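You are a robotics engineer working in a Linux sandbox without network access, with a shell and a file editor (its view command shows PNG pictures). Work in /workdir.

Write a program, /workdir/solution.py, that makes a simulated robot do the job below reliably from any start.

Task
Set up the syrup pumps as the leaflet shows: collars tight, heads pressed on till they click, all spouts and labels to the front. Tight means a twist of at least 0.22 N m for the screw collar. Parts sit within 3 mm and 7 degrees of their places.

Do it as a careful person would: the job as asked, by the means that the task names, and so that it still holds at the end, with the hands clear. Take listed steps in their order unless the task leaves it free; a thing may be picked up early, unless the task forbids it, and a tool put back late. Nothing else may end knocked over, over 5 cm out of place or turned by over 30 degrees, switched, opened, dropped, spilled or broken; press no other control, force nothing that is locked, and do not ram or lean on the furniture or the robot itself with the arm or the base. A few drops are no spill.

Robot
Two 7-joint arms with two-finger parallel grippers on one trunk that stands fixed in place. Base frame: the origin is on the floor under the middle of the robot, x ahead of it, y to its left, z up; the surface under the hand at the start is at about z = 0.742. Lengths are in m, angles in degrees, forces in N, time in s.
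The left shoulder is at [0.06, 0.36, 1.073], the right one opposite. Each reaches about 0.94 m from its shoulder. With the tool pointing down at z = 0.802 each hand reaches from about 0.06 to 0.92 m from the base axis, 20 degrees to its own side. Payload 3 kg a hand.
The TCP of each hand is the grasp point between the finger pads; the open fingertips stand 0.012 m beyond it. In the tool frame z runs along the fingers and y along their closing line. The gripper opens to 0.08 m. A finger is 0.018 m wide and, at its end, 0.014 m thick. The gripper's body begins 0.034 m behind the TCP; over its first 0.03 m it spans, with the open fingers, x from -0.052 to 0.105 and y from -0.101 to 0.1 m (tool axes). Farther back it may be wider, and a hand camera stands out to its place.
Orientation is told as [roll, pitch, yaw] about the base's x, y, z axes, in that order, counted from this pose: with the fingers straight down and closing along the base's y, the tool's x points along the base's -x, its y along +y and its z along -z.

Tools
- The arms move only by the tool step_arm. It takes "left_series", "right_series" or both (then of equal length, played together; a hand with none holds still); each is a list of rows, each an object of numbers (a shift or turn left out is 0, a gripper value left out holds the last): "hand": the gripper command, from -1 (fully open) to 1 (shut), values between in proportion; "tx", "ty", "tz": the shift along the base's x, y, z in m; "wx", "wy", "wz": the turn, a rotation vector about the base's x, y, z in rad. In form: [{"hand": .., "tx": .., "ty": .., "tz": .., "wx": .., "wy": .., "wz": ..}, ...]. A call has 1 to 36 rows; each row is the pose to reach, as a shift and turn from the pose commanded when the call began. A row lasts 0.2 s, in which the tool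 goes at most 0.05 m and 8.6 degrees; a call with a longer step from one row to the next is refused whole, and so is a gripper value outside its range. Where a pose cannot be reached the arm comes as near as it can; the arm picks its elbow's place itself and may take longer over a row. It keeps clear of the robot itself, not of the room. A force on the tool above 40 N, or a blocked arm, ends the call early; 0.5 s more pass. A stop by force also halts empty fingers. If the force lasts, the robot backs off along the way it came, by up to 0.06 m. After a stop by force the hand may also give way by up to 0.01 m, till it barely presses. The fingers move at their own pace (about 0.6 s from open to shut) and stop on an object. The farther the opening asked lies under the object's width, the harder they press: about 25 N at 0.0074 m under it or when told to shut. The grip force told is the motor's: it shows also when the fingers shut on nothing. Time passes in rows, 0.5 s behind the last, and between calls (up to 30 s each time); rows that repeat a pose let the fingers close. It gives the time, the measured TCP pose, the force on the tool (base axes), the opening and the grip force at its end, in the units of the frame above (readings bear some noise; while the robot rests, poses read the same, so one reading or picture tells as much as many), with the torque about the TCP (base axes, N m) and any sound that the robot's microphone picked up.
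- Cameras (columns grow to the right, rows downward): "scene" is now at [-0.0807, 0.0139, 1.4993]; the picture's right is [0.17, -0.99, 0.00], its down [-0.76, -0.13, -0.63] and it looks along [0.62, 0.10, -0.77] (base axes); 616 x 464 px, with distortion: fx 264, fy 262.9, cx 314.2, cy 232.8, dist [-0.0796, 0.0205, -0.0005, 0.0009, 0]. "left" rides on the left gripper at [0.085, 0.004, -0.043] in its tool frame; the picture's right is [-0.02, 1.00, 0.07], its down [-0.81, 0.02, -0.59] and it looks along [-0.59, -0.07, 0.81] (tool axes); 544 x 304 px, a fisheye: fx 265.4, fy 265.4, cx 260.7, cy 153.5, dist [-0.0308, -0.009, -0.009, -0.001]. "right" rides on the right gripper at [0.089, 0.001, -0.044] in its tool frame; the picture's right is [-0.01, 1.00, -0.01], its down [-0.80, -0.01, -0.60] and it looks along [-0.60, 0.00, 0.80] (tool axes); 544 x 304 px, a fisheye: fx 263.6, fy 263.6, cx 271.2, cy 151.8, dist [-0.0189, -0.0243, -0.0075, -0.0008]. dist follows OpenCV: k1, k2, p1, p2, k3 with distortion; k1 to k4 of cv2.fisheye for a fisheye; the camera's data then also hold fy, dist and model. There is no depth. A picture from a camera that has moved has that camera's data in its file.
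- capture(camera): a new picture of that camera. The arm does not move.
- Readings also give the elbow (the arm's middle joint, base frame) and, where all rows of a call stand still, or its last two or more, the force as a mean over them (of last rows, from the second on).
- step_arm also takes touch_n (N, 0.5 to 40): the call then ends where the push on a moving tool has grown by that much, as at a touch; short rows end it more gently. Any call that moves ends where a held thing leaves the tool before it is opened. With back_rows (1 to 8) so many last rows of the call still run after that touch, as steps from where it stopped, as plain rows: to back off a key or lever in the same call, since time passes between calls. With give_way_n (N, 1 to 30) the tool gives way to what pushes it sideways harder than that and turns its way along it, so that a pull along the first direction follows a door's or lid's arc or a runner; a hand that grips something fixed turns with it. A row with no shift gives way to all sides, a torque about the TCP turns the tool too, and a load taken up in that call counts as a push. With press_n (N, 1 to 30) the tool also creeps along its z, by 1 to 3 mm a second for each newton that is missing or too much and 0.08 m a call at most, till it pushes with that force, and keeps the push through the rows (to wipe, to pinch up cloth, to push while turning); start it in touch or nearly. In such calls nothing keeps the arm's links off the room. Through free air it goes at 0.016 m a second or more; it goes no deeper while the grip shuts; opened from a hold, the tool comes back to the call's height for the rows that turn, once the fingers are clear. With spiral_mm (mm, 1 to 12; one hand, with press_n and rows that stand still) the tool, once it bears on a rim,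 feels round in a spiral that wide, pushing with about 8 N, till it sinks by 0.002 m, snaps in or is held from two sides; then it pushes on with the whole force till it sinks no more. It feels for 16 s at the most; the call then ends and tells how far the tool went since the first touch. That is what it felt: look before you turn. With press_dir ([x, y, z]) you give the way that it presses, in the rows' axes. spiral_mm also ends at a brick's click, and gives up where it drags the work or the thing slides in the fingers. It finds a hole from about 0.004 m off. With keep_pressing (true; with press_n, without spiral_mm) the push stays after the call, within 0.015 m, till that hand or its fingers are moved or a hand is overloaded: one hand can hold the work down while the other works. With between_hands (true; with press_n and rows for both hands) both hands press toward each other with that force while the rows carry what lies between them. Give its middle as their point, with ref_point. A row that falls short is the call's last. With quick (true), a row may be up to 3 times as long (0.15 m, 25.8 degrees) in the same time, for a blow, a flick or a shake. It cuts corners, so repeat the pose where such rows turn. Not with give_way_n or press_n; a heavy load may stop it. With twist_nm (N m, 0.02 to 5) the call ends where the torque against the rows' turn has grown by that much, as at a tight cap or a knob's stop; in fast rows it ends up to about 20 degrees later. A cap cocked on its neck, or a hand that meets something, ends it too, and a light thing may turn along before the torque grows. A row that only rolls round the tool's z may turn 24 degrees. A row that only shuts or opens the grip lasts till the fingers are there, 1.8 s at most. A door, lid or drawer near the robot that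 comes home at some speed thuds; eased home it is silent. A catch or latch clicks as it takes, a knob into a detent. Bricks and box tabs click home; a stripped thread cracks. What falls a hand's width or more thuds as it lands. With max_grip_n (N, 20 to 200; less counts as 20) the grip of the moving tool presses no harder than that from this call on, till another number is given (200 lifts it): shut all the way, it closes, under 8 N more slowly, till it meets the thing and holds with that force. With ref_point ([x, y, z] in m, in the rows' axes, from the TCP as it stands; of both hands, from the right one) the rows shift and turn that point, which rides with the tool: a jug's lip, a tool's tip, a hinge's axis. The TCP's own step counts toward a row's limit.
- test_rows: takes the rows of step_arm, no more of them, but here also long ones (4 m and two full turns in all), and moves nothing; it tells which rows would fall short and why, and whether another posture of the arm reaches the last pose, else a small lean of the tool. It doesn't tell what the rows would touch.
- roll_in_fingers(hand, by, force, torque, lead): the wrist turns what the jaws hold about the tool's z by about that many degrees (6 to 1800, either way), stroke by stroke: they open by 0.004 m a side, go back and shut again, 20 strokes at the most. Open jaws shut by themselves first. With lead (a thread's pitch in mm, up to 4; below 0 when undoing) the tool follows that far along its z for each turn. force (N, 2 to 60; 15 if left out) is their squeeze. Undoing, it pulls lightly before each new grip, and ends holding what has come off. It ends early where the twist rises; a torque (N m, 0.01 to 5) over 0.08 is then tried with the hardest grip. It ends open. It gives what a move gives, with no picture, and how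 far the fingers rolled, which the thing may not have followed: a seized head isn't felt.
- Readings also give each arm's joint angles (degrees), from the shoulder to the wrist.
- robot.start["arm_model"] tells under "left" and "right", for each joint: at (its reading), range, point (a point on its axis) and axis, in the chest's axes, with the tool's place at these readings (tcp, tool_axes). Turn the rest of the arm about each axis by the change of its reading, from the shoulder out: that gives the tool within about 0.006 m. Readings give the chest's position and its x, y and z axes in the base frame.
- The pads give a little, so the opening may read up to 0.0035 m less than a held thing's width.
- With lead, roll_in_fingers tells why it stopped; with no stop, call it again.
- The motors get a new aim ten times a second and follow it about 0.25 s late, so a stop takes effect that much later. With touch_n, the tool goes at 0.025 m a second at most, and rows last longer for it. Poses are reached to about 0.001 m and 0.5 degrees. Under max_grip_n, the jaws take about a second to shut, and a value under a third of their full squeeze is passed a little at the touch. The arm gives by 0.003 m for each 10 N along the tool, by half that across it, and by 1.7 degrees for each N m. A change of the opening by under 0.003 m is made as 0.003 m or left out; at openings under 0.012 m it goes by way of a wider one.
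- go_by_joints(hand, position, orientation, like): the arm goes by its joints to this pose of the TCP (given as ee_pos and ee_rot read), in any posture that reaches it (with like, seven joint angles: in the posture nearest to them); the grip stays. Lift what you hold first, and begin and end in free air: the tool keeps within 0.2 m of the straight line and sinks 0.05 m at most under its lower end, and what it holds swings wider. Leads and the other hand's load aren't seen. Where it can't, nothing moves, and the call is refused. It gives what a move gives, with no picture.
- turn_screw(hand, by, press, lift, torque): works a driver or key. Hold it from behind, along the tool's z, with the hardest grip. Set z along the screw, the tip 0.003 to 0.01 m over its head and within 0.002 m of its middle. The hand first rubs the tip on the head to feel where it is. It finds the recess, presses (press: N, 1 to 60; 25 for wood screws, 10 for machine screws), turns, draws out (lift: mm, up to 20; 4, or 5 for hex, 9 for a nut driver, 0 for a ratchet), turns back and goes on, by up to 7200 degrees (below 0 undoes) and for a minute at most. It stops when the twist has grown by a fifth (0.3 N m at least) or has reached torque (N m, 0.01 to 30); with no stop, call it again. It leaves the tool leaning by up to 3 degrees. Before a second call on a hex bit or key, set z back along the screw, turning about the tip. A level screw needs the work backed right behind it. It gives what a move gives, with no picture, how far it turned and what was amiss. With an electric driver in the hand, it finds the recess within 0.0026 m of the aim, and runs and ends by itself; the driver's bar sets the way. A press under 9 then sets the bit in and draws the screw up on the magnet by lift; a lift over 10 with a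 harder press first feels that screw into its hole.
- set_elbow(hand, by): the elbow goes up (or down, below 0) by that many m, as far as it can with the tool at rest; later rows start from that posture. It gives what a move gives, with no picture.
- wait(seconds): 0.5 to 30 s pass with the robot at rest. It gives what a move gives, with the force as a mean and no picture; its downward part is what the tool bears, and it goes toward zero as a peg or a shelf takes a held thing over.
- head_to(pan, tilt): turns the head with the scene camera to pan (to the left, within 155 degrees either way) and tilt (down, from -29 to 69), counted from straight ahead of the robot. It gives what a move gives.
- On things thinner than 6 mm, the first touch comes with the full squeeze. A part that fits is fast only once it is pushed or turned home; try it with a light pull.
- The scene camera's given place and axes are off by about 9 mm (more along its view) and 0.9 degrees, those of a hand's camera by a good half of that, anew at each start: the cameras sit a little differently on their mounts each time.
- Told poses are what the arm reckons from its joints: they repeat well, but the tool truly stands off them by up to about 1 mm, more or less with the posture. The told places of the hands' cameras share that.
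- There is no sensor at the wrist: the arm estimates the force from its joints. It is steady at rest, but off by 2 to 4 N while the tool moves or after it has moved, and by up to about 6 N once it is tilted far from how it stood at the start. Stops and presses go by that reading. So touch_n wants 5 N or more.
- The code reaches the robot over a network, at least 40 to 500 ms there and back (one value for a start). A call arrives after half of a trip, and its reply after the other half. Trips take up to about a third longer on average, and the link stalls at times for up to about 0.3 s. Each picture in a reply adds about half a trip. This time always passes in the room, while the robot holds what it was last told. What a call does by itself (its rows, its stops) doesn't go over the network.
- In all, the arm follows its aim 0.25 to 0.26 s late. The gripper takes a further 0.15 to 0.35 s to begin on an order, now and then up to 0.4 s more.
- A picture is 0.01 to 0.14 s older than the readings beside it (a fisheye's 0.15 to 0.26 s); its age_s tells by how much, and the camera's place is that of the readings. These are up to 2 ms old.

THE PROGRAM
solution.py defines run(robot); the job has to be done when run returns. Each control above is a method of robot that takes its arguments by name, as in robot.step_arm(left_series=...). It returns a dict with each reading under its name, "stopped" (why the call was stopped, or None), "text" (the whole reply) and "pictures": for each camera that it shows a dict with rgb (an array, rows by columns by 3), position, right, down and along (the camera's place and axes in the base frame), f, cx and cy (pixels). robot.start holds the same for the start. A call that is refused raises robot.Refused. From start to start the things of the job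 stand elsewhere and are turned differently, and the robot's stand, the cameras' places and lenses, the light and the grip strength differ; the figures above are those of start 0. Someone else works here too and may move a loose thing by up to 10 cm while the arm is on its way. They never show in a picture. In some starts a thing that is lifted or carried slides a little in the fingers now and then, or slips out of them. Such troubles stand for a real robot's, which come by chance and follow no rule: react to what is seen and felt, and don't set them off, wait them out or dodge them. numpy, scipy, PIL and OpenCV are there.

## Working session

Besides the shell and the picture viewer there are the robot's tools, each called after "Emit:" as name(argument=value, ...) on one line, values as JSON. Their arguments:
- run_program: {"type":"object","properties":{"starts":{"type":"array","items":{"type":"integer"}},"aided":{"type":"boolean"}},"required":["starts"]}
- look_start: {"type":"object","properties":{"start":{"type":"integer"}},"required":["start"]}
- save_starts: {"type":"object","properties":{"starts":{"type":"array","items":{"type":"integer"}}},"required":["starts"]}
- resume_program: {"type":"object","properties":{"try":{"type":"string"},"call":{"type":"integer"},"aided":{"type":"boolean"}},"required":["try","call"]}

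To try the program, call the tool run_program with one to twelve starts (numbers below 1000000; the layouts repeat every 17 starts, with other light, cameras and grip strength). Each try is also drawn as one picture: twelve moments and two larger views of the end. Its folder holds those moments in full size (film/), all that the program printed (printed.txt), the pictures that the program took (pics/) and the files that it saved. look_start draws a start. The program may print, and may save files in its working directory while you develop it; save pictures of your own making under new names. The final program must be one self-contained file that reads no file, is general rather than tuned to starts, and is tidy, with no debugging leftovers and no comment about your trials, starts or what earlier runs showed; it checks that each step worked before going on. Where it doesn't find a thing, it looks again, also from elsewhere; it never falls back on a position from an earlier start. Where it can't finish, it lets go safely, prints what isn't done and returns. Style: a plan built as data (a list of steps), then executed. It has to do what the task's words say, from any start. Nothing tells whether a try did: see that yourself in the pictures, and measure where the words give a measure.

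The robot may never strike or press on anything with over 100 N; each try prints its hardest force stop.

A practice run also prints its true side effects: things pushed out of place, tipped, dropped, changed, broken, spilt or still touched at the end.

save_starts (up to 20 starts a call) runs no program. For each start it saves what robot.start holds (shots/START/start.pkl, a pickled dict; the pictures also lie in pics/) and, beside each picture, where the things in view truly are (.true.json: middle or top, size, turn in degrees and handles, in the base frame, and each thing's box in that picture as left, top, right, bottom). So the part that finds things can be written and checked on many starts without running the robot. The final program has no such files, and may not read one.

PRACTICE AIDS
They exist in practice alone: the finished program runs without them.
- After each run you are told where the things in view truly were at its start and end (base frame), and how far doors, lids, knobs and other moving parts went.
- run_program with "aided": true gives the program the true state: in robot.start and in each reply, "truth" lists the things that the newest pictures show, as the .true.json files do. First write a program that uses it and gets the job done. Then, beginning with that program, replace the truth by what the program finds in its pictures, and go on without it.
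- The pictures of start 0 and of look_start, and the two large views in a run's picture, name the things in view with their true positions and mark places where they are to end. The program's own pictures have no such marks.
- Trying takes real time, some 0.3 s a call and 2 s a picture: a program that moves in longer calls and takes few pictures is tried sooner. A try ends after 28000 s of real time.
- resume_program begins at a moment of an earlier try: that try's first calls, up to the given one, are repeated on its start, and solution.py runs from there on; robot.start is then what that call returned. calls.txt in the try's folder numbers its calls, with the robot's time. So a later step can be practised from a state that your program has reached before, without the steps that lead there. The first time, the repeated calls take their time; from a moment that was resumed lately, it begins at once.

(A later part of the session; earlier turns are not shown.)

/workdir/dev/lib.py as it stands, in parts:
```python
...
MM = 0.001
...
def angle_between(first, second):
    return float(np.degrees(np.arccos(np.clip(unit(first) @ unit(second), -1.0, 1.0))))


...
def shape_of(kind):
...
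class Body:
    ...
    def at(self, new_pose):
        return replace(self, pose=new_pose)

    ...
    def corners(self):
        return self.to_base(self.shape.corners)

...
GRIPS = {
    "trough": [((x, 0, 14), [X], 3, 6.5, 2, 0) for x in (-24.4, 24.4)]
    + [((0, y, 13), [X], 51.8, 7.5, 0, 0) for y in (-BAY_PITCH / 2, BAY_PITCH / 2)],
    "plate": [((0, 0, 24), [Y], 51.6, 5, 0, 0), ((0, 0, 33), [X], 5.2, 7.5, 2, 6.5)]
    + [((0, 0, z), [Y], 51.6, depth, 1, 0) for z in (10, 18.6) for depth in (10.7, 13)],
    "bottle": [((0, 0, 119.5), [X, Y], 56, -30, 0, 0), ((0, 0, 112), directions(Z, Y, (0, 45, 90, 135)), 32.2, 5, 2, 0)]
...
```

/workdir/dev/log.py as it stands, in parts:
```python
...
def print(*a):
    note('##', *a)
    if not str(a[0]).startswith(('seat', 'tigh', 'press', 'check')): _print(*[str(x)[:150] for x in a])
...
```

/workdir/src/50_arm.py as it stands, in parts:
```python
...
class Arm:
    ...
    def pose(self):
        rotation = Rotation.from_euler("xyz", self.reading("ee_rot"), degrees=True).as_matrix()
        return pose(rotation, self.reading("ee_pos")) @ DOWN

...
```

```bash
cd /workdir && cp -r src tmp/src_ctx7 && cat src/20_camera.py && grep -n -A1 "^def \|^class \|    def " src/00_geometry.py | grep -v "^--" | cut -c1-150; cat tmp/ts.py tmp/tc.py tmp/tm.py dev/par.sh dev/exp6.py
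```

```text
# ---------------------------------------------------------------------------------------------- cameras

GAMMA = 2.2


@dataclass(eq=False)
class Mount:
    """How a camera truly sits, counted from the place that the robot tells for it."""
    error: np.ndarray = field(default_factory=pose)
    known: bool = False
    table_tint: np.ndarray = None


class View:
    """One picture of a hand's fisheye camera."""

    def __init__(self, picture, mount, tool, opening):
        axes = np.column_stack([picture["right"], picture["down"], picture["along"]])
        self.told = pose(Rotation.from_matrix(axes).as_matrix(), picture["position"])
        self.mount = mount
        self.wobble = np.zeros(6)
        self.focal = np.array([picture["f"], picture["fy"]])
        self.centre = np.array([picture["cx"], picture["cy"]])
        self.distortion = picture["dist"]
        self.light = cv2.GaussianBlur(np.asarray(picture["rgb"], np.float32) ** GAMMA, (0, 0), 0.7)
        self.image = self.light ** (1 / GAMMA)
        self.size = np.array(self.image.shape[1::-1])
        self.fingers = Body("fingers", finger_shape(round(opening / MM)), tool)
        self.pads = Body("pads", pad_shape(), tool, colour="dark") if opening > 0.0795 else None

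    @property
    def pose(self):
        return nudged(self.told @ self.mount.error, self.wobble)

    @property
    def eye(self):
        return self.pose[:3, 3]

    @cached_property
    def colours(self):
        return colour_maps(self)

    def project(self, points):
        """Pixels of the points, and whether each lies in the picture."""
        local = apply(inverse(self.pose), points)
        k = self.distortion
        aside = np.maximum(np.hypot(local[..., 0], local[..., 1]), 1e-9)
        angle = np.arctan2(aside, local[..., 2])
        square = angle ** 2
        bent = angle * (1 + square * (k[0] + square * (k[1] + square * (k[2] + square * k[3]))))
        pixels = local[..., :2] * (bent / aside)[..., None] * self.focal + self.centre
        return pixels, (angle < 1.0) & ((pixels > 3) & (pixels < self.size - 4)).all(-1)

    def sample(self, image, pixels):
        flat = np.clip(pixels, -9, 9999).reshape(-1, 2).astype(np.float32)
        grid = np.resize(flat, (len(flat) // 256 + 1, 256, 2))
        values = cv2.remap(image, grid, None, cv2.INTER_LINEAR, borderMode=cv2.BORDER_REPLICATE)
        return values.reshape(-1, *image.shape[2:])[:len(flat)].reshape(pixels.shape[:-1] + image.shape[2:])

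    def unhidden(self, points, bodies, margin=1.0 * MM, fingers=True):
        """Which points lie in the picture with neither the fingers nor one of the bodies in front of them."""
        eye = self.eye
        free = self.project(points)[1]
        blockers = [(body, margin) for body in bodies]
        if fingers:
            blockers.append((self.fingers, 1.5 * MM if self.mount.known else 8 * MM))
        for body, room in blockers:
            free[free] = body.entry(eye, points[free], room) > 1
        return free

    def depth_map(self, bodies, colour):
        """For each pixel, how far off it can show something new of this colour, given the fingers and the bodies."""
        depth = np.full(self.image.shape[:2], 9.0, np.float32)
        pieces = [(0 if colour in LOOKS_LIKE.get(body.kind, [body.colour]) else
                   np.linalg.norm(piece - self.eye, axis=1).max(), piece)
                  for body in [*bodies, self.fingers] for piece in map(body.to_base, body.shape.pieces)]
        for distance, piece in sorted(pieces, key=lambda entry: -entry[0]):
            if np.ptp(piece, axis=0).max() > 0.2:
                piece = np.linspace(piece[:, None], piece[None], 7).reshape(-1, 3)
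                piece = piece[unit(piece - self.eye) @ self.pose[:3, 2] > 0.2]
            pixels, inside = self.project(piece)
            if inside.any():
                cv2.fillConvexPoly(depth, cv2.convexHull(pixels.round().astype(np.int32)), float(distance))
        return cv2.erode(depth, np.ones((5, 5) if self.mount.known else (31, 31)))


LOOKS_LIKE = {"rack": ("white", "metal"), "leaflet": ("white", "metal", "wood", "dark")}

27:class Trouble(Exception):
28-    """A move or a check did not go as planned; the step looks again and retries."""
31:class Refusal(Trouble):
32-    """The robot refused a call, and nothing moved."""
35:class Impasse(Trouble):
36-    """No way is seen to go on with a step as things lie now."""
41:def pose(rotation=None, position=(0.0, 0.0, 0.0)):
42-    matrix = np.eye(4)
49:def shift(vector):
50-    return pose(None, vector)
53:def turn(axis, degrees):
54-    return pose(Rotation.from_rotvec(np.radians(degrees) * np.asarray(axis, float)).as_matrix())
57:def inverse(matrix):
58-    return pose(matrix[:3, :3].T, -matrix[:3, :3].T @ matrix[:3, 3])
61:def apply(matrix, points):
62-    return np.asarray(points) @ matrix[:3, :3].T + matrix[:3, 3]
65:def unit(vectors):
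66-    return vectors / np.maximum(np.linalg.norm(vectors, axis=-1, keepdims=True), 1e-12)
69:def nudged(matrix, twist):
70-    """The pose shifted by twist[:3] and turned about its own origin by the rotation vector twist[3:]."""
74:def twist_between(first, second):
75-    """The twist that nudges the first pose onto the second."""
79:def gap_between(first, second):
80-    """Distance and angle between two poses."""
85:def angle_between(first, second):
86-    return float(np.degrees(np.arccos(np.clip(unit(first) @ unit(second), -1.0, 1.0))))
89:def swing(first, second):
90-    """The shortest turn that takes one direction to another."""
97:def roll_pitch_yaw(matrix):
98-    with warnings.catch_warnings():
103:def heading(vector):
104-    return float(np.degrees(np.arctan2(vector[1], vector[0])))
107:class Shape:
108-    """A union of convex pieces, with points along its edges and points on its surface."""
110:    def __init__(self, pieces, spacing=3.0):
111-        pieces = [np.asarray(piece, float) * MM for piece in pieces]
130:    def _edge_samples(hull, spacing):
131-        """Rows of point, direction and the normals of the two faces that meet there."""
147:    def _face_samples(corners, planes, spacing):
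148-        """Rows of point and normal."""
161:    def distance(self, points):
162-        """A lower bound on the distance of each point from the shape, negative inside."""
166:    def entry(self, eye, points, margin=0.0):
167-        """Where each ray from the eye enters the shape, as a share of the way to its point (inf: nowhere)."""
177:def box(x, y, z):
178-    """Corners of a box; each argument is a half width or a (low, high) pair."""
182:def lathe(*rings, sides=24):
183-    """A solid of revolution about z from (radius, height) pairs."""
188:def rounded_square(*rings):
189-    """A solid from level squares with round corners, given as (half width, corner radius, height)."""
195:def rod(start, end, radius):
196-    along = np.subtract(end, start, dtype=float)
200:def walls(x, y, half_x, half_y, thickness, heights):
201-    """Four walls round a rectangle with these outer half widths."""
import sys; sys.path.insert(0,'/workdir/dev')
from tools import *
def cases(name):
    r=Run(name); seen={}
    for i,x in enumerate(r.snaps[:-1]):
        if x[1]!='search_for': continue
        nxt=[c for c in r.caps if x[0]<c<=r.snaps[i+1][0]]
        n=len(nxt)-len([c for c in r.snaps[i+1][4] if c>x[0]])
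        if n!=5 and not (r.snaps[i+1][1]=='search_for' and len(nxt)==5): continue
        W,p,v=r.state((*x[:4],[],*x[5:])); calls=list(x[4])+nxt[:5]
        T={tuple(t["centre"]):t for c in calls[-5:] for t in r.truth(c) or [] if t['name'].endswith(p.kind) and (not p.flavour or p.flavour in t['name'])}
        T=[t for t in T.values() if all(np.linalg.norm(b.middle-t['centre'])>.012 for b in W.bodies(p.kind,but=[p]))]
        if not T: continue
        t=min(T,key=lambda t:np.linalg.norm(p.middle-t['centre']))
        if np.abs(p.middle-t['centre'])[:2].max()>.13: continue
        key=(p.kind,tuple(np.round(t['centre'],2)))
        seen[key]=seen.get(key,0)+1
        if seen[key]>1: continue
        yield r,x[0],W,p,calls,t
if __name__=='__main__':
  for name in sys.argv[1:]:
    for r,c,W,p,calls,t in cases(name):
        views=[r.view(k) for k in calls]; s=p.middle[:2]; t0=time.process_time()
        W.find_again(p,views,np.clip([s-.13,s+.13],*WORK_AREA)); e=err(p,[t])
        if p.kind in('plate','collar'): e[4]=min(abs(e[4]),abs(e[4]+2*t['tilt']-180))
        bad=np.abs(e[:3]).max()>4 or abs(e[4])>10
        print('BAD' if bad else 'ok ',name,c,p.kind,'tilt',t['tilt'],'foot %.0f'%((t['foot_top_z'][0]-W.table)*1e3),e.round(0),'%.0fs'%(time.process_time()-t0),flush=True)
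import sys; sys.path.insert(0,'/workdir/dev')
from tools import *
def shares(body,views,others):
    pts=probe_points(body,6*MM,400)[0]; o=[]
    for v in views:
        u=v.unhidden(pts,others); px=v.project(pts)[0]
        o.append(np.stack([v.sample(m,px)[u] for m in (v.colours[body.colour],v.colours['table'],cv2.erode(v.colours['table'],np.ones((5,5))))],1))
    o=np.vstack(o); return o.sum(0)/np.maximum(len(o),[1,200,200]),len(o)
for n in sys.argv[1:]:
    r=Run(n); out=[]
    for i,x in enumerate(r.snaps[:-1]):
        if x[1] not in('confirm','remeasure'): continue
        W,p,V=r.state(x); T=sum([r.truth(v.call) or [] for v in V[-2:]],[]); others=W.bodies(but=[p]); p.pose=r.snaps[i+1][2][x[3]][2]
        e=err(p,T)
        if e is None: continue
        seated=W.bodies('rack')[0].at(W.bodies('rack')[0].pose).to_model(p.middle); seated=abs(seated[0])<.08 and abs(seated[1])<.14
        out.append((n,x[0],x[1],p.kind,seated,len(V),np.linalg.norm(e[:3]),*shares(p,V,others)))
    pickle.dump(out,open(f'/workdir/tmp/cs_{n}.pkl','wb'))
import sys; sys.path.insert(0,'/workdir/dev')
from tools import *
for n in sys.argv[1:]:
    r=Run(n); out=[]
    for x in r.snaps:
        if x[1]!='measure_load': continue
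        W,part,(view,)=r.state(x); T=r.truth(view.call); tool=view.fingers.pose; others=W.bodies(but=[part])
        if err(part,T) is None: continue
        lever=np.eye(6); lever[:3,3:]=np.cross(part.pose[:3,3]-tool[:3,3],np.eye(3)); spread=lever@np.kron(np.eye(2),tool[:3,:3])*IN_HAND_SLACK
        if part.kind=='head': spread[:,[3,5]]*=10
        slack,held=spread@spread.T,part.at(part.pose); res=[]
        def add(b,m): res.append((m,[fit(b.at(b.pose),[view],others,slack,(k,)) for k in (5,8,12)],*gap_between(b.pose,part.pose),np.linalg.norm(b.middle-part.middle),err(b,T)))
        add(held,fit(held,[view],others,slack,(5,4,4,3,3),stray=.4*MM)); downward=tool[2,1]*tool[:3,1]-Z
        for slide,angle in SLIDES:
            slid=part.at(shift(slide*MM*downward)@tool@turn(Y,angle)@inverse(tool)@part.pose); add(slid,fit(slid,[view],others,9*slack,(15,11,8,6,4,3,3),stray=.4*MM))
        out.append((n,view.call,part.kind,r.log[view.call-1][2][view.side+'_width'],err(part,T),res))
    pickle.dump(out,open(f'/workdir/tmp/ml_{n}.pkl','wb'))
#!/bin/bash
# par.sh script args... : splits args over two processes
export OMP_NUM_THREADS=1 OPENBLAS_NUM_THREADS=1; s=$1; shift; a=("$@"); h=$(( (${#a[@]}+1)/2 ))
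python3 $s ${a[@]:0:$h} > tmp/o1 2>&1 & python3 $s ${a[@]:$h} > tmp/o2 2>&1; wait; cat tmp/o1; grep -q Traceback tmp/o1 || cat tmp/o2
import pickle
np.set_printoptions(suppress=True,precision=4,linewidth=200)
def revive(robot,name):
    d=pickle.load(open(f'/workdir/runs/{name}/log.pkl','rb')); cur=dict(robot.start)
    class P: start=d['start']; Refused=robot.Refused
    rig=Rig(P); rig.link.robot=robot; rig.link.readings.update(cur); rig.link.call('wait',seconds=.5)
    for a in rig.arms: a.aim=a.pose
    return rig
def say(a,tag,r): print(tag,a.pose[:3,3],'F',a.reading('wrist_force'),'t',round(r['t'],1),' | '.join(l[:20] if l.startswith('stopped in') and 'touch' in l else l for l in r['text'].split('\n') if not l.startswith(('left_','right_','chest','head pan','t:','truth')))[:300])
def tru(rig,a,name):
    t=[t for t in rig.link.call('capture',camera=a.side)['truth'] if name in t['name']]
    t=min(t,key=lambda t:np.linalg.norm(t['centre']-a.pose[:3,3])); print('   ',t['centre'],t['yaw'],t['tilt'])
def run(robot):
    rig=revive(robot,'015_start3'); R=rig.arms[1]; P=R.pose; face=R.opening<.02; depth=.020 if face else .028
    for off in ((0,0),(-2,1),(2,-1),(1,2.5)):
        Q=shift(np.array([*off,0])*MM)@P; R.move(Q)
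        r=R.follow(R.route(shift(-depth*Z)@Q,TOUCH_SPEED),touch_n=5.5); say(R,f'feel{off}',r)
        if r['stopped']: r=R.follow([R.pose]*3,press_n=8,spiral_mm=4,press_dir=[0,0,-1]); say(R,'spiral',r)
        tru(rig,R,'honey plate')
        if off==(0,0) and R.pose[2,3]<P[2,3]-.017:
            Q=shift(.001*Z)@R.pose; R.move(Q)
            for d in ((X,-X,X,-X) if face else (Y,-Y)):
                for k in range(1,9):
                    r=R.follow([shift(d*.0005*k)@Q]*3); print('  ',R.pose[:2,3],R.reading('wrist_force')[:2],end='')
                    if np.linalg.norm(R.reading('wrist_force')[:2])>6: break
                print(); R.follow([Q]*2)
        R.move(shift((P[2,3]-R.pose[2,3])*Z)@R.pose)
```

```bash
cd /workdir && for n in 11 13 33 18; do echo == $n; awk '/STEP seat the head/{f=1} /STEP check/{f=0} f' runs/025_start$n/log.txt | grep -v "step_arm\|go_by\|confirm True\|recovered\|table shows" | cut -c1-170 | head -$([ $n = 11 ] && echo 24 || echo 30); done
```

```text
== 11
[1153] STEP seat the head (bay 1) t 2564 cpu 296
[1158]    legs [('left', 32, 0, 'lean', 0, [0.675, 0.179, 0.898])] True from [0.672 0.485 0.765]
[1165] INJECT head 87 0
[1166] ## seat the head (bay 1): the head was let fall
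[1178]    remeasure True 0.41 0.44 moved 0.6 2.4 err -0.7 -0.1 0.5 yaw -0 tilt 0/0
[1188]    search_for   moved 87.2 0.4 err -0.0 -0.6 2.0 yaw -0 tilt 0/0
[1188]    -> [0.672 0.484 0.766]
[1199]    remeasure True 0.82 0.81 moved 0.2 0.1 err 0.2 -0.6 2.0 yaw -0 tilt 0/0
[1199]    legs [('left', 32, 0, 'lean', 0, [0.674, 0.179, 0.898])] True from [0.672 0.484 0.766]
[1211]    measure_load  0.64 0.69 0.6 max 0.69 moved 1.0 0.7 err -0.6 0.2 1.3 yaw 0 tilt 0/0
[1213]    lowered [-0.6 -0.4  6.6]
[1227]    remeasure True 0.66 0.69 moved 2.3 1.0 err 0.4 0.2 0.6 yaw 0 tilt 0/1
[1227] STEP press the head (bay 1) t 2716 cpu 309
[1227] STEP seat the head (bay 2) t 2716 cpu 309
[1232]    legs [('left', 32, 0, 'lean', 0, [0.676, 0.098, 0.898])] True from [0.673 0.379 0.765]
[1239] INJECT head 68 0
[1240] ## seat the head (bay 2): the head was let fall
[1252]    remeasure True 0.37 0.37 moved 0.2 0.6 err 0.1 -0.0 0.5 yaw 0 tilt 0/0
[1265]    search_for   moved 64.4 17.0 err -0.0 -0.3 1.6 yaw 1 tilt 17/17
[1265]    -> [0.668 0.378 0.76 ]
[1273]    remeasure True 0.77 0.77 moved 0.3 0.0 err 0.0 0.0 1.6 yaw 1 tilt 17/17
[1273]    legs [('left', 32, 0, 'lean', 0, [0.676, 0.098, 0.898])] True from [0.668 0.378 0.76 ]
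[1282]    measure_load  0.53 0.59 0.54 max 0.59 moved 0.6 1.4 err -1.0 -0.1 1.1 yaw -0 tilt 1/0
[1285]    lowered [ 0.5 -0.2  6.7]
== 13
[1345] STEP seat the head (bay 1) t 2990 cpu 320
[1352]    legs [('left', 30, 1, 'lean', 0, [0.601, 0.157, 0.877])] True from [0.572 0.273 0.756]
[1359] INJECT head 127 0
[1360] ## seat the head (bay 1): the head was let fall
[1372]    remeasure True 0.45 0.49 moved 0.2 2.2 err -0.5 -0.1 0.1 yaw -0 tilt 0/0
[1385]    search_for   moved 127.2 1.1 err 0.2 0.2 0.2 yaw -0 tilt 0/2
[1385]    -> [0.571 0.273 0.755]
[1397]    remeasure True 0.78 0.86 moved 0.3 0.1 err 0.2 -0.1 0.2 yaw -0 tilt 0/2
[1397]    legs [('left', 30, 1, 'lean', 0, [0.601, 0.157, 0.877])] True from [0.571 0.273 0.755]
[1406]    measure_load  0.53 0.57 0.26 max 0.57 moved 0.8 0.8 err -0.2 1.2 1.2 yaw -0 tilt 1/2
[1409]    lowered [0.1 0.2 6.6]
[1423]    remeasure True 0.65 0.66 moved 3.3 0.9 err 0.2 -0.3 0.2 yaw 0 tilt 0/0
[1423] STEP press the head (bay 1) t 3133 cpu 333
[1423] STEP seat the head (bay 2) t 3133 cpu 333
[1428]    legs [('left', 7, 2, 'lean', 0, [0.455, 0.016, 0.732])] False from [0.592 0.345 0.755]
[1435] INJECT head 64 0
[1436] ## seat the head (bay 2): the head was let fall
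[1448]    remeasure True 0.46 0.46 moved 0.3 0.5 err -0.7 -0.4 0.1 yaw -0 tilt 0/0
[1460]    search_for   moved 101.3 179.8 err -0.3 -0.2 0.4 yaw 0 tilt 180/180
[1460]    -> [0.515 0.336 0.744]
[1469]    remeasure True 0.79 0.81 moved 0.1 0.0 err -0.3 -0.1 0.4 yaw 0 tilt 180/180
[1469]    legs [('left', 7, 2, 'lean', 90, [0.5, 0.012, 1.121]), ('right', 30, 0, 'lean', 0, [0.608, 0.083, 0.877])] True from [0.515 0.336 0.744]
[1478]    measure_load  0.69 0.7 0.36 max 0.7 moved 1.2 0.4 err 0.0 1.0 0.9 yaw -0 tilt 90/90
[1491]    measure_load  0.53 0.63 0.59 max 0.63 moved 1.4 0.8 err -0.2 -0.1 -0.2 yaw 1 tilt 1/0
[1495]    lowered [0.8 0.3 7. ]
[1509]    remeasure True 0.4 0.55 moved 3.2 2.9 err 0.7 0.3 0.3 yaw -0 tilt 3/3
[1509] STEP press the head (bay 2) t 3330 cpu 367
[1509] STEP seat the head (bay 3) t 3330 cpu 367
[1516]    legs [('left', 30, 0, 'lean', 0, [0.617, 0.007, 0.877])] True from [0.598 0.4   0.747]
[1523] INJECT head 54 0
== 33
[1240] STEP seat the head (bay 1) t 2719 cpu 271
[1246]    legs [('left', 30, 0, 'lean', 0, [0.592, 0.188, 0.893])] True from [0.594 0.463 0.774]
[1253] INJECT head 96 0
[1254] ## seat the head (bay 1): the head was let fall
[1266]    remeasure True 0.44 0.47 moved 0.2 1.0 err 0.4 -0.9 -0.1 yaw 0 tilt 0/0
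[1276]    search_for   moved 172.9 179.6 err 57.7 -2.0 0.3 yaw -172 tilt 180/180
[1276]    -> [0.47  0.466 0.76 ]
[1284]    remeasure False 0.3 0.32 moved 0.0 0.0 err 57.7 -2.0 0.3 yaw -172 tilt 180/180
[1319]    search_for   moved 0.4 172.7 err 0.7 -1.0 0.3 yaw 0 tilt 180/180
[1319]    -> [0.413 0.467 0.76 ]
[1328]    remeasure True 0.74 0.77 moved 0.7 0.2 err 1.0 -0.4 0.3 yaw 0 tilt 180/180
[1328]    legs [('left', 7, 2, 'lean', 90, [0.5, 0.012, 1.137]), ('right', 30, 0, 'lean', 0, [0.591, 0.188, 0.893])] True from [0.413 0.468 0.76 ]
[1338]    measure_load  0.1 0.39 0.51 max 0.51 moved 9.7 7.9 err 0.3 5.5 2.1 yaw -0 tilt 82/90
[1350]    measure_load  0.48 0.51 0.71 max 0.71 moved 8.1 7.9 err 0.7 0.3 0.8 yaw -0 tilt 8/8
[1354]    lowered [0.4 0.9 7.3]
[1368]    remeasure True 0.64 0.71 moved 1.2 0.1 err 0.6 0.1 -0.0 yaw -0 tilt 0/0
[1368] STEP press the head (bay 1) t 2985 cpu 309
[1368] STEP seat the head (bay 2) t 2985 cpu 309
[1378]    legs [('left', 30, 1, 'lean', 0, [0.589, 0.114, 0.893])] True from [0.656 0.367 0.76 ]
[1386] INJECT head 157 0
[1387] ## seat the head (bay 2): the head was let fall
[1399]    remeasure True 0.48 0.56 moved 0.3 0.5 err -0.7 -0.7 -0.1 yaw 0 tilt 0/0
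[1411]    search_for   moved 157.9 5.1 err 0.1 -0.6 0.2 yaw 0 tilt 5/5
[1411]    -> [0.667 0.37  0.758]
[1419]    remeasure True 0.76 0.76 moved 0.6 0.0 err -0.1 0.0 0.2 yaw 0 tilt 5/5
[1419]    legs [('left', 30, 0, 'lean', 0, [0.589, 0.113, 0.893])] True from [0.667 0.371 0.758]
[1428]    measure_load  0.65 0.66 0.57 max 0.66 moved 0.7 0.6 err 0.8 -0.5 0.3 yaw -0 tilt 1/0
[1432]    lowered [-0.4  0.4  4.6]
[1446]    remeasure True 0.62 0.65 moved 0.8 0.1 err 0.5 -0.4 -0.0 yaw 0 tilt 0/0
[1446] STEP press the head (bay 2) t 3155 cpu 323
== 18
[1230] STEP seat the head (bay 1) t 2770 cpu 284
[1235]    legs [('left', 32, 0, 'lean', 0, [0.733, 0.266, 0.9])] True from [0.665 0.475 0.771]
[1242] INJECT head 161 0
[1243] ## seat the head (bay 1): the head was let fall
[1255]    remeasure True 0.54 0.55 moved 0.3 2.5 err 0.2 0.1 -0.4 yaw 0 tilt 0/0
[1268]    search_for   moved 258.3 162.2 err 59.5 1.1 7.5 yaw 135 tilt 75/75
[1268]    -> [0.528 0.405 0.758]
[1277]    remeasure False 0.36 0.35 moved 0.0 0.0 err 59.5 1.1 7.5 yaw 135 tilt 75/75
[1311]    search_for   moved 19.8 171.1 err 1.6 -5.3 6.6 yaw 150 tilt 180/75
[1311]    -> [0.471 0.399 0.758]
[1320]    remeasure True 0.24 0.32 moved 4.1 9.6 err 0.6 -3.9 5.7 yaw 144 tilt 172/75
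[1320]    legs [('left', 22, np.float64(0.0), 'rough', 10, [0.706, -0.044, 0.772])] False from [0.47  0.4   0.757]
[1326] ## seat the head (bay 1): the fingers did not close on the head
[1338]    remeasure True 0.57 0.57 moved 0.3 0.9 err 0.1 0.5 -0.4 yaw -0 tilt 0/0
[1347]    remeasure True 0.27 0.29 moved 1.2 2.0 err 0.7 -4.2 5.7 yaw 140 tilt 172/75
[1347]    legs [('left', 22, np.float64(0.0), 'rough', 9, [0.705, -0.095, 0.772])] False from [0.47  0.4   0.757]
[1354] ## seat the head (bay 1): the fingers did not close on the head
[1366]    remeasure True 0.54 0.55 moved 0.2 1.3 err 0.2 0.3 -0.4 yaw -0 tilt 0/0
[1375]    remeasure True 0.25 0.34 moved 3.9 9.9 err -0.1 -4.6 5.7 yaw 142 tilt 172/75
[1375]    legs [('left', 22, np.float64(0.0), 'rough', 10, [0.691, -0.069, 0.772])] False from [0.472 0.398 0.757]
[1381] ## seat the head (bay 1): the fingers did not close on the head
[1393]    remeasure True 0.54 0.55 moved 0.1 2.5 err 0.2 0.5 -0.4 yaw 0 tilt 0/0
[1402]    remeasure False 0.1 0.12 moved 0.0 0.0 err -6.9 10.4 2.7 yaw 110 tilt 172/75
[1412]    search_for   moved 29.1 109.3 err -0.5 0.7 0.3 yaw 1 tilt 76/75
[1412]    -> [0.478 0.389 0.754]
[1421]    remeasure True 0.75 0.76 moved 0.2 0.1 err -0.6 0.5 0.3 yaw 1 tilt 76/75
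[1421]    legs [('left', 7, 2, 'lean', 7, [0.687, -0.066, 0.756])] False from [0.478 0.389 0.754]
[1431]    measure_load  0.22 0.54 0.44 max 0.54 moved 2.2 3.2 err 0.0 0.5 -0.5 yaw 2 tilt 76/76
[1446]    remeasure True 0.68 0.71 moved 0.6 0.6 err 0.4 -0.5 0.3 yaw 4 tilt 76/75
[1446]    legs [('right', 7, 2, 'lean', 7, [0.687, -0.066, 0.756])] False from [ 0.719 -0.07   0.755]
```

```bash
cd /workdir && dev/p <<'E'
for kind in GRIPS:
    shape=shape_of(kind)
    for c in ([shape.skin.mean(0)]+([np.array([-.006,0,.016])] if kind=='head' else [])):
        faces=ConvexHull(shape.corners-c).equations
        feet=-faces[:,:3]*faces[:,3:]
        ok=(feet@faces[:,:3].T+faces[:,3]).max(1)<.02*MM
        n=np.unique(faces[ok].round(3),axis=0)
        print(kind,(c*1e3).round(1),len(n),sorted({round(angle_between(-x[:3],Z)) for x in n}))
        if kind=='head': print([(x[:3].round(2).tolist(),round(x[3]*1e3)) for x in n if x[1]>=0])
r=Run('025_start18')
for c in (1431,1450):
    W,p,v=r.at(c-5,'remeasure'); 
W,p,v=r.at(1446,'remeasure'); print(-p.pose[2,:3], p.corners[:,2].min()-W.table)
E
```

```text
trough [0.  0.  6.6] 6 [0, 90, 180]
plate [-0.  -0.  18.7] 6 [0, 90, 180]
bottle [ 0.   0.  51.8] 10 [0, 90, 180]
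stem [ 0.  -0.  89.3] 38 [0, 83, 180]
collar [-0.  -0.  10.1] 42 [0, 90, 180]
head [-19.2  -0.   16.3] 6 [6, 75, 174]
[([-0.12, 0.96, -0.26], -13), ([-0.1, 0.01, 1.0], -10), ([-0.1, 0.01, -1.0], -15)]
head [-6.  0. 16.] 10 [0, 33, 75, 180]
[([-0.14, 0.52, -0.84], -18), ([-0.12, 0.96, -0.26], -14), ([-0.0, 0.0, -1.0], -16), ([-0.0, -0.0, 1.0], -11), ([0.96, 0.13, -0.26], -21), ([0.96, 0.1, -0.26], -21)]
[-0.13482554 -0.96122018 -0.24057815] 0.0
```

```bash
cd /workdir && sed -n 1,40p src/00_geometry.py && sed -n 86,176p src/00_geometry.py; cat dev/e dev/ed.py dev/build.sh
```

```text
"""Sets up the syrup station: trough, name plates, bottles, pump stems, screw collars and pump heads.

Every part has a small solid model. The models are found in the pictures by colour and fitted to the edges;
the same fit calibrates the hand cameras. Grasps are chosen against these models, and each part is looked at
before it is taken, in the fingers, and after it is let go.

Poses are 4 x 4 matrices in the base frame. Lengths are in m, but models are drawn in mm. Angles are in degrees.
"""
import itertools
import warnings
from contextlib import contextmanager, suppress
from dataclasses import dataclass, field, replace
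from functools import cached_property, lru_cache

import cv2
import numpy as np
from scipy import ndimage
from scipy.spatial import ConvexHull, KDTree
from scipy.spatial.transform import Rotation

MM = 0.001
X, Y, Z = np.eye(3)
SIDES = ("left", "right")
FLAVOURS = ("maple", "berry", "honey")


class Trouble(Exception):
    """A move or a check did not go as planned; the step looks again and retries."""


class Refusal(Trouble):
    """The robot refused a call, and nothing moved."""


class Impasse(Trouble):
    """No way is seen to go on with a step as things lie now."""


# ---------------------------------------------------------------------------------------------- geometry

    return float(np.degrees(np.arccos(np.clip(unit(first) @ unit(second), -1.0, 1.0))))


def swing(first, second):
    """The shortest turn that takes one direction to another."""
    axis = np.cross(first, second)
    if np.linalg.norm(axis) < 1e-9:
        axis = np.cross(first, np.eye(3)[np.argmin(np.abs(first))])
    return turn(unit(axis), angle_between(first, second))


def roll_pitch_yaw(matrix):
    with warnings.catch_warnings():
        warnings.simplefilter("ignore")
        return Rotation.from_matrix(matrix[:3, :3]).as_euler("xyz", degrees=True)


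def heading(vector):
    return float(np.degrees(np.arctan2(vector[1], vector[0])))


class Shape:
    """A union of convex pieces, with points along its edges and points on its surface."""

    def __init__(self, pieces, spacing=3.0):
        pieces = [np.asarray(piece, float) * MM for piece in pieces]
        hulls = [ConvexHull(piece) for piece in pieces]
        faces = [np.unique(hull.equations.round(7) + 0.0, axis=0) for hull in hulls]
        self.pieces, self.corners = pieces, np.vstack(pieces)
        self.low, self.high = self.corners.min(0), self.corners.max(0)
        self.middle = (self.low + self.high) / 2
        self.radius = np.linalg.norm(self.corners - self.middle, axis=1).max()
        self.planes = np.vstack(faces).astype(np.float32)
        self.starts = np.cumsum([0] + [len(planes) for planes in faces[:-1]])
        edges = np.vstack([self._edge_samples(hull, spacing * MM) for hull in hulls])
        edges = edges[self.distance(edges[:, 0] + 0.2 * MM * unit(edges[:, 2] + edges[:, 3])) > 0]
        self.edge_points, self.edge_directions, self.edge_normals = edges[:, 0], edges[:, 1], edges[:, 2:]
        skin = np.vstack([self._face_samples(*both, max(spacing, 3.0) * MM) for both in zip(pieces, faces)])
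        skin = skin[self.distance(skin[:, 0] + 0.2 * MM * skin[:, 1]) > 0]
        self.skin, self.skin_normals = skin[:, 0], skin[:, 1]
        cloud = np.vstack([self.edge_points, self.skin])
        self.cloud = cloud[np.unique(np.round(cloud / (spacing * MM)), axis=0, return_index=True)[1]]

    @staticmethod
    def _edge_samples(hull, spacing):
        """Rows of point, direction and the normals of the two faces that meet there."""
        edges = {}
        for face, (corners, neighbours) in enumerate(zip(hull.simplices, hull.neighbors)):
            for opposite, other in enumerate(neighbours):
                normals = hull.equations[[face, other], :3]
                if normals[0] @ normals[1] < 0.9999:
                    edges[tuple(sorted(np.delete(corners, opposite)))] = normals
        rows = []
        for ends, normals in sorted(edges.items()):
            start, end = hull.points[list(ends)]
            count = max(1, int(np.linalg.norm(end - start) / spacing + 0.37))
            direction = unit(end - start)
            rows += [[start + (end - start) * (i + 0.5) / count, direction, *normals] for i in range(count)]
        return np.array(rows)

    @staticmethod
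    def _face_samples(corners, planes, spacing):
        """Rows of point and normal."""
        rows = []
        for plane in planes:
            own = corners[np.abs(corners @ plane[:3] + plane[3]) < 1e-6]
            middle = own.mean(0)
            axes = np.linalg.svd(own - middle)[2][:2]
            counts = (np.abs((own - middle) @ axes.T).max(0) / spacing).astype(int)
            grid = np.stack(np.meshgrid(*[np.arange(-n, n + 1) for n in counts]), -1).reshape(-1, 2)
            points = middle + spacing * grid @ axes
            points = points[(points @ planes[:, :3].T + planes[:, 3]).max(1) < 1e-6]
            rows.append(np.stack([points, np.broadcast_to(plane[:3], points.shape)], 1))
        return np.vstack(rows)

    def distance(self, points):
        """A lower bound on the distance of each point from the shape, negative inside."""
        heights = self.planes[:, :3] @ points.T.astype(np.float32) + self.planes[:, 3:]
        return np.min([piece.max(0) for piece in np.split(heights, self.starts[1:])], axis=0)

    def entry(self, eye, points, margin=0.0):
        """Where each ray from the eye enters the shape, as a share of the way to its point (inf: nowhere)."""
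        room = (margin - self.planes[:, :3] @ eye - self.planes[:, 3]).astype(np.float32)[:, None]
        speed = self.planes[:, :3] @ (points - eye).T.astype(np.float32)
        share = room / np.where(np.abs(speed) < 1e-9, np.float32(1e-9), speed)
        enters = np.split(np.where(speed <= -1e-9, share, np.float32(0)), self.starts[1:])
        leaves = np.split(np.where(speed > -1e-9, share, np.float32(np.inf)), self.starts[1:])
        enter, leave = np.array([e.max(0) for e in enters]), np.array([e.min(0) for e in leaves])
        return np.where(enter < leave, enter, np.inf).min(0)


#!/bin/bash
# dev/e <<E ... E : run an edit script (sub, between) and rebuild with the logger
cd /workdir/dev; (echo "from ed import *"; cat) | python3 - && /workdir/dev/build.sh dev/log.py
import glob
def sub(prefix,old,new,count=1):
    p=glob.glob(f'/workdir/src/{prefix}*')[0] if prefix[0].isdigit() else '/workdir/'+prefix; s=open(p).read()
    assert old in s,(p,old[:60]); open(p,'w').write(s.replace(old,new,count))
def between(prefix,start,end,new):
    """replace from start (included) up to end (excluded; None = end of file)"""
    p=glob.glob(f'/workdir/src/{prefix}*')[0] if prefix[0].isdigit() else '/workdir/'+prefix; s=open(p).read()
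    a=s.index(start); b=len(s) if end is None else s.index(end,a+1); open(p,'w').write(s[:a]+new+s[b:])
#!/bin/bash
# build.sh [extra files appended]  -> solution.py ; lib.py = sources only
cd /workdir; cat src/*.py > dev/lib.py; cat src/*.py "$@" > solution.py; python3 -m py_compile solution.py
```

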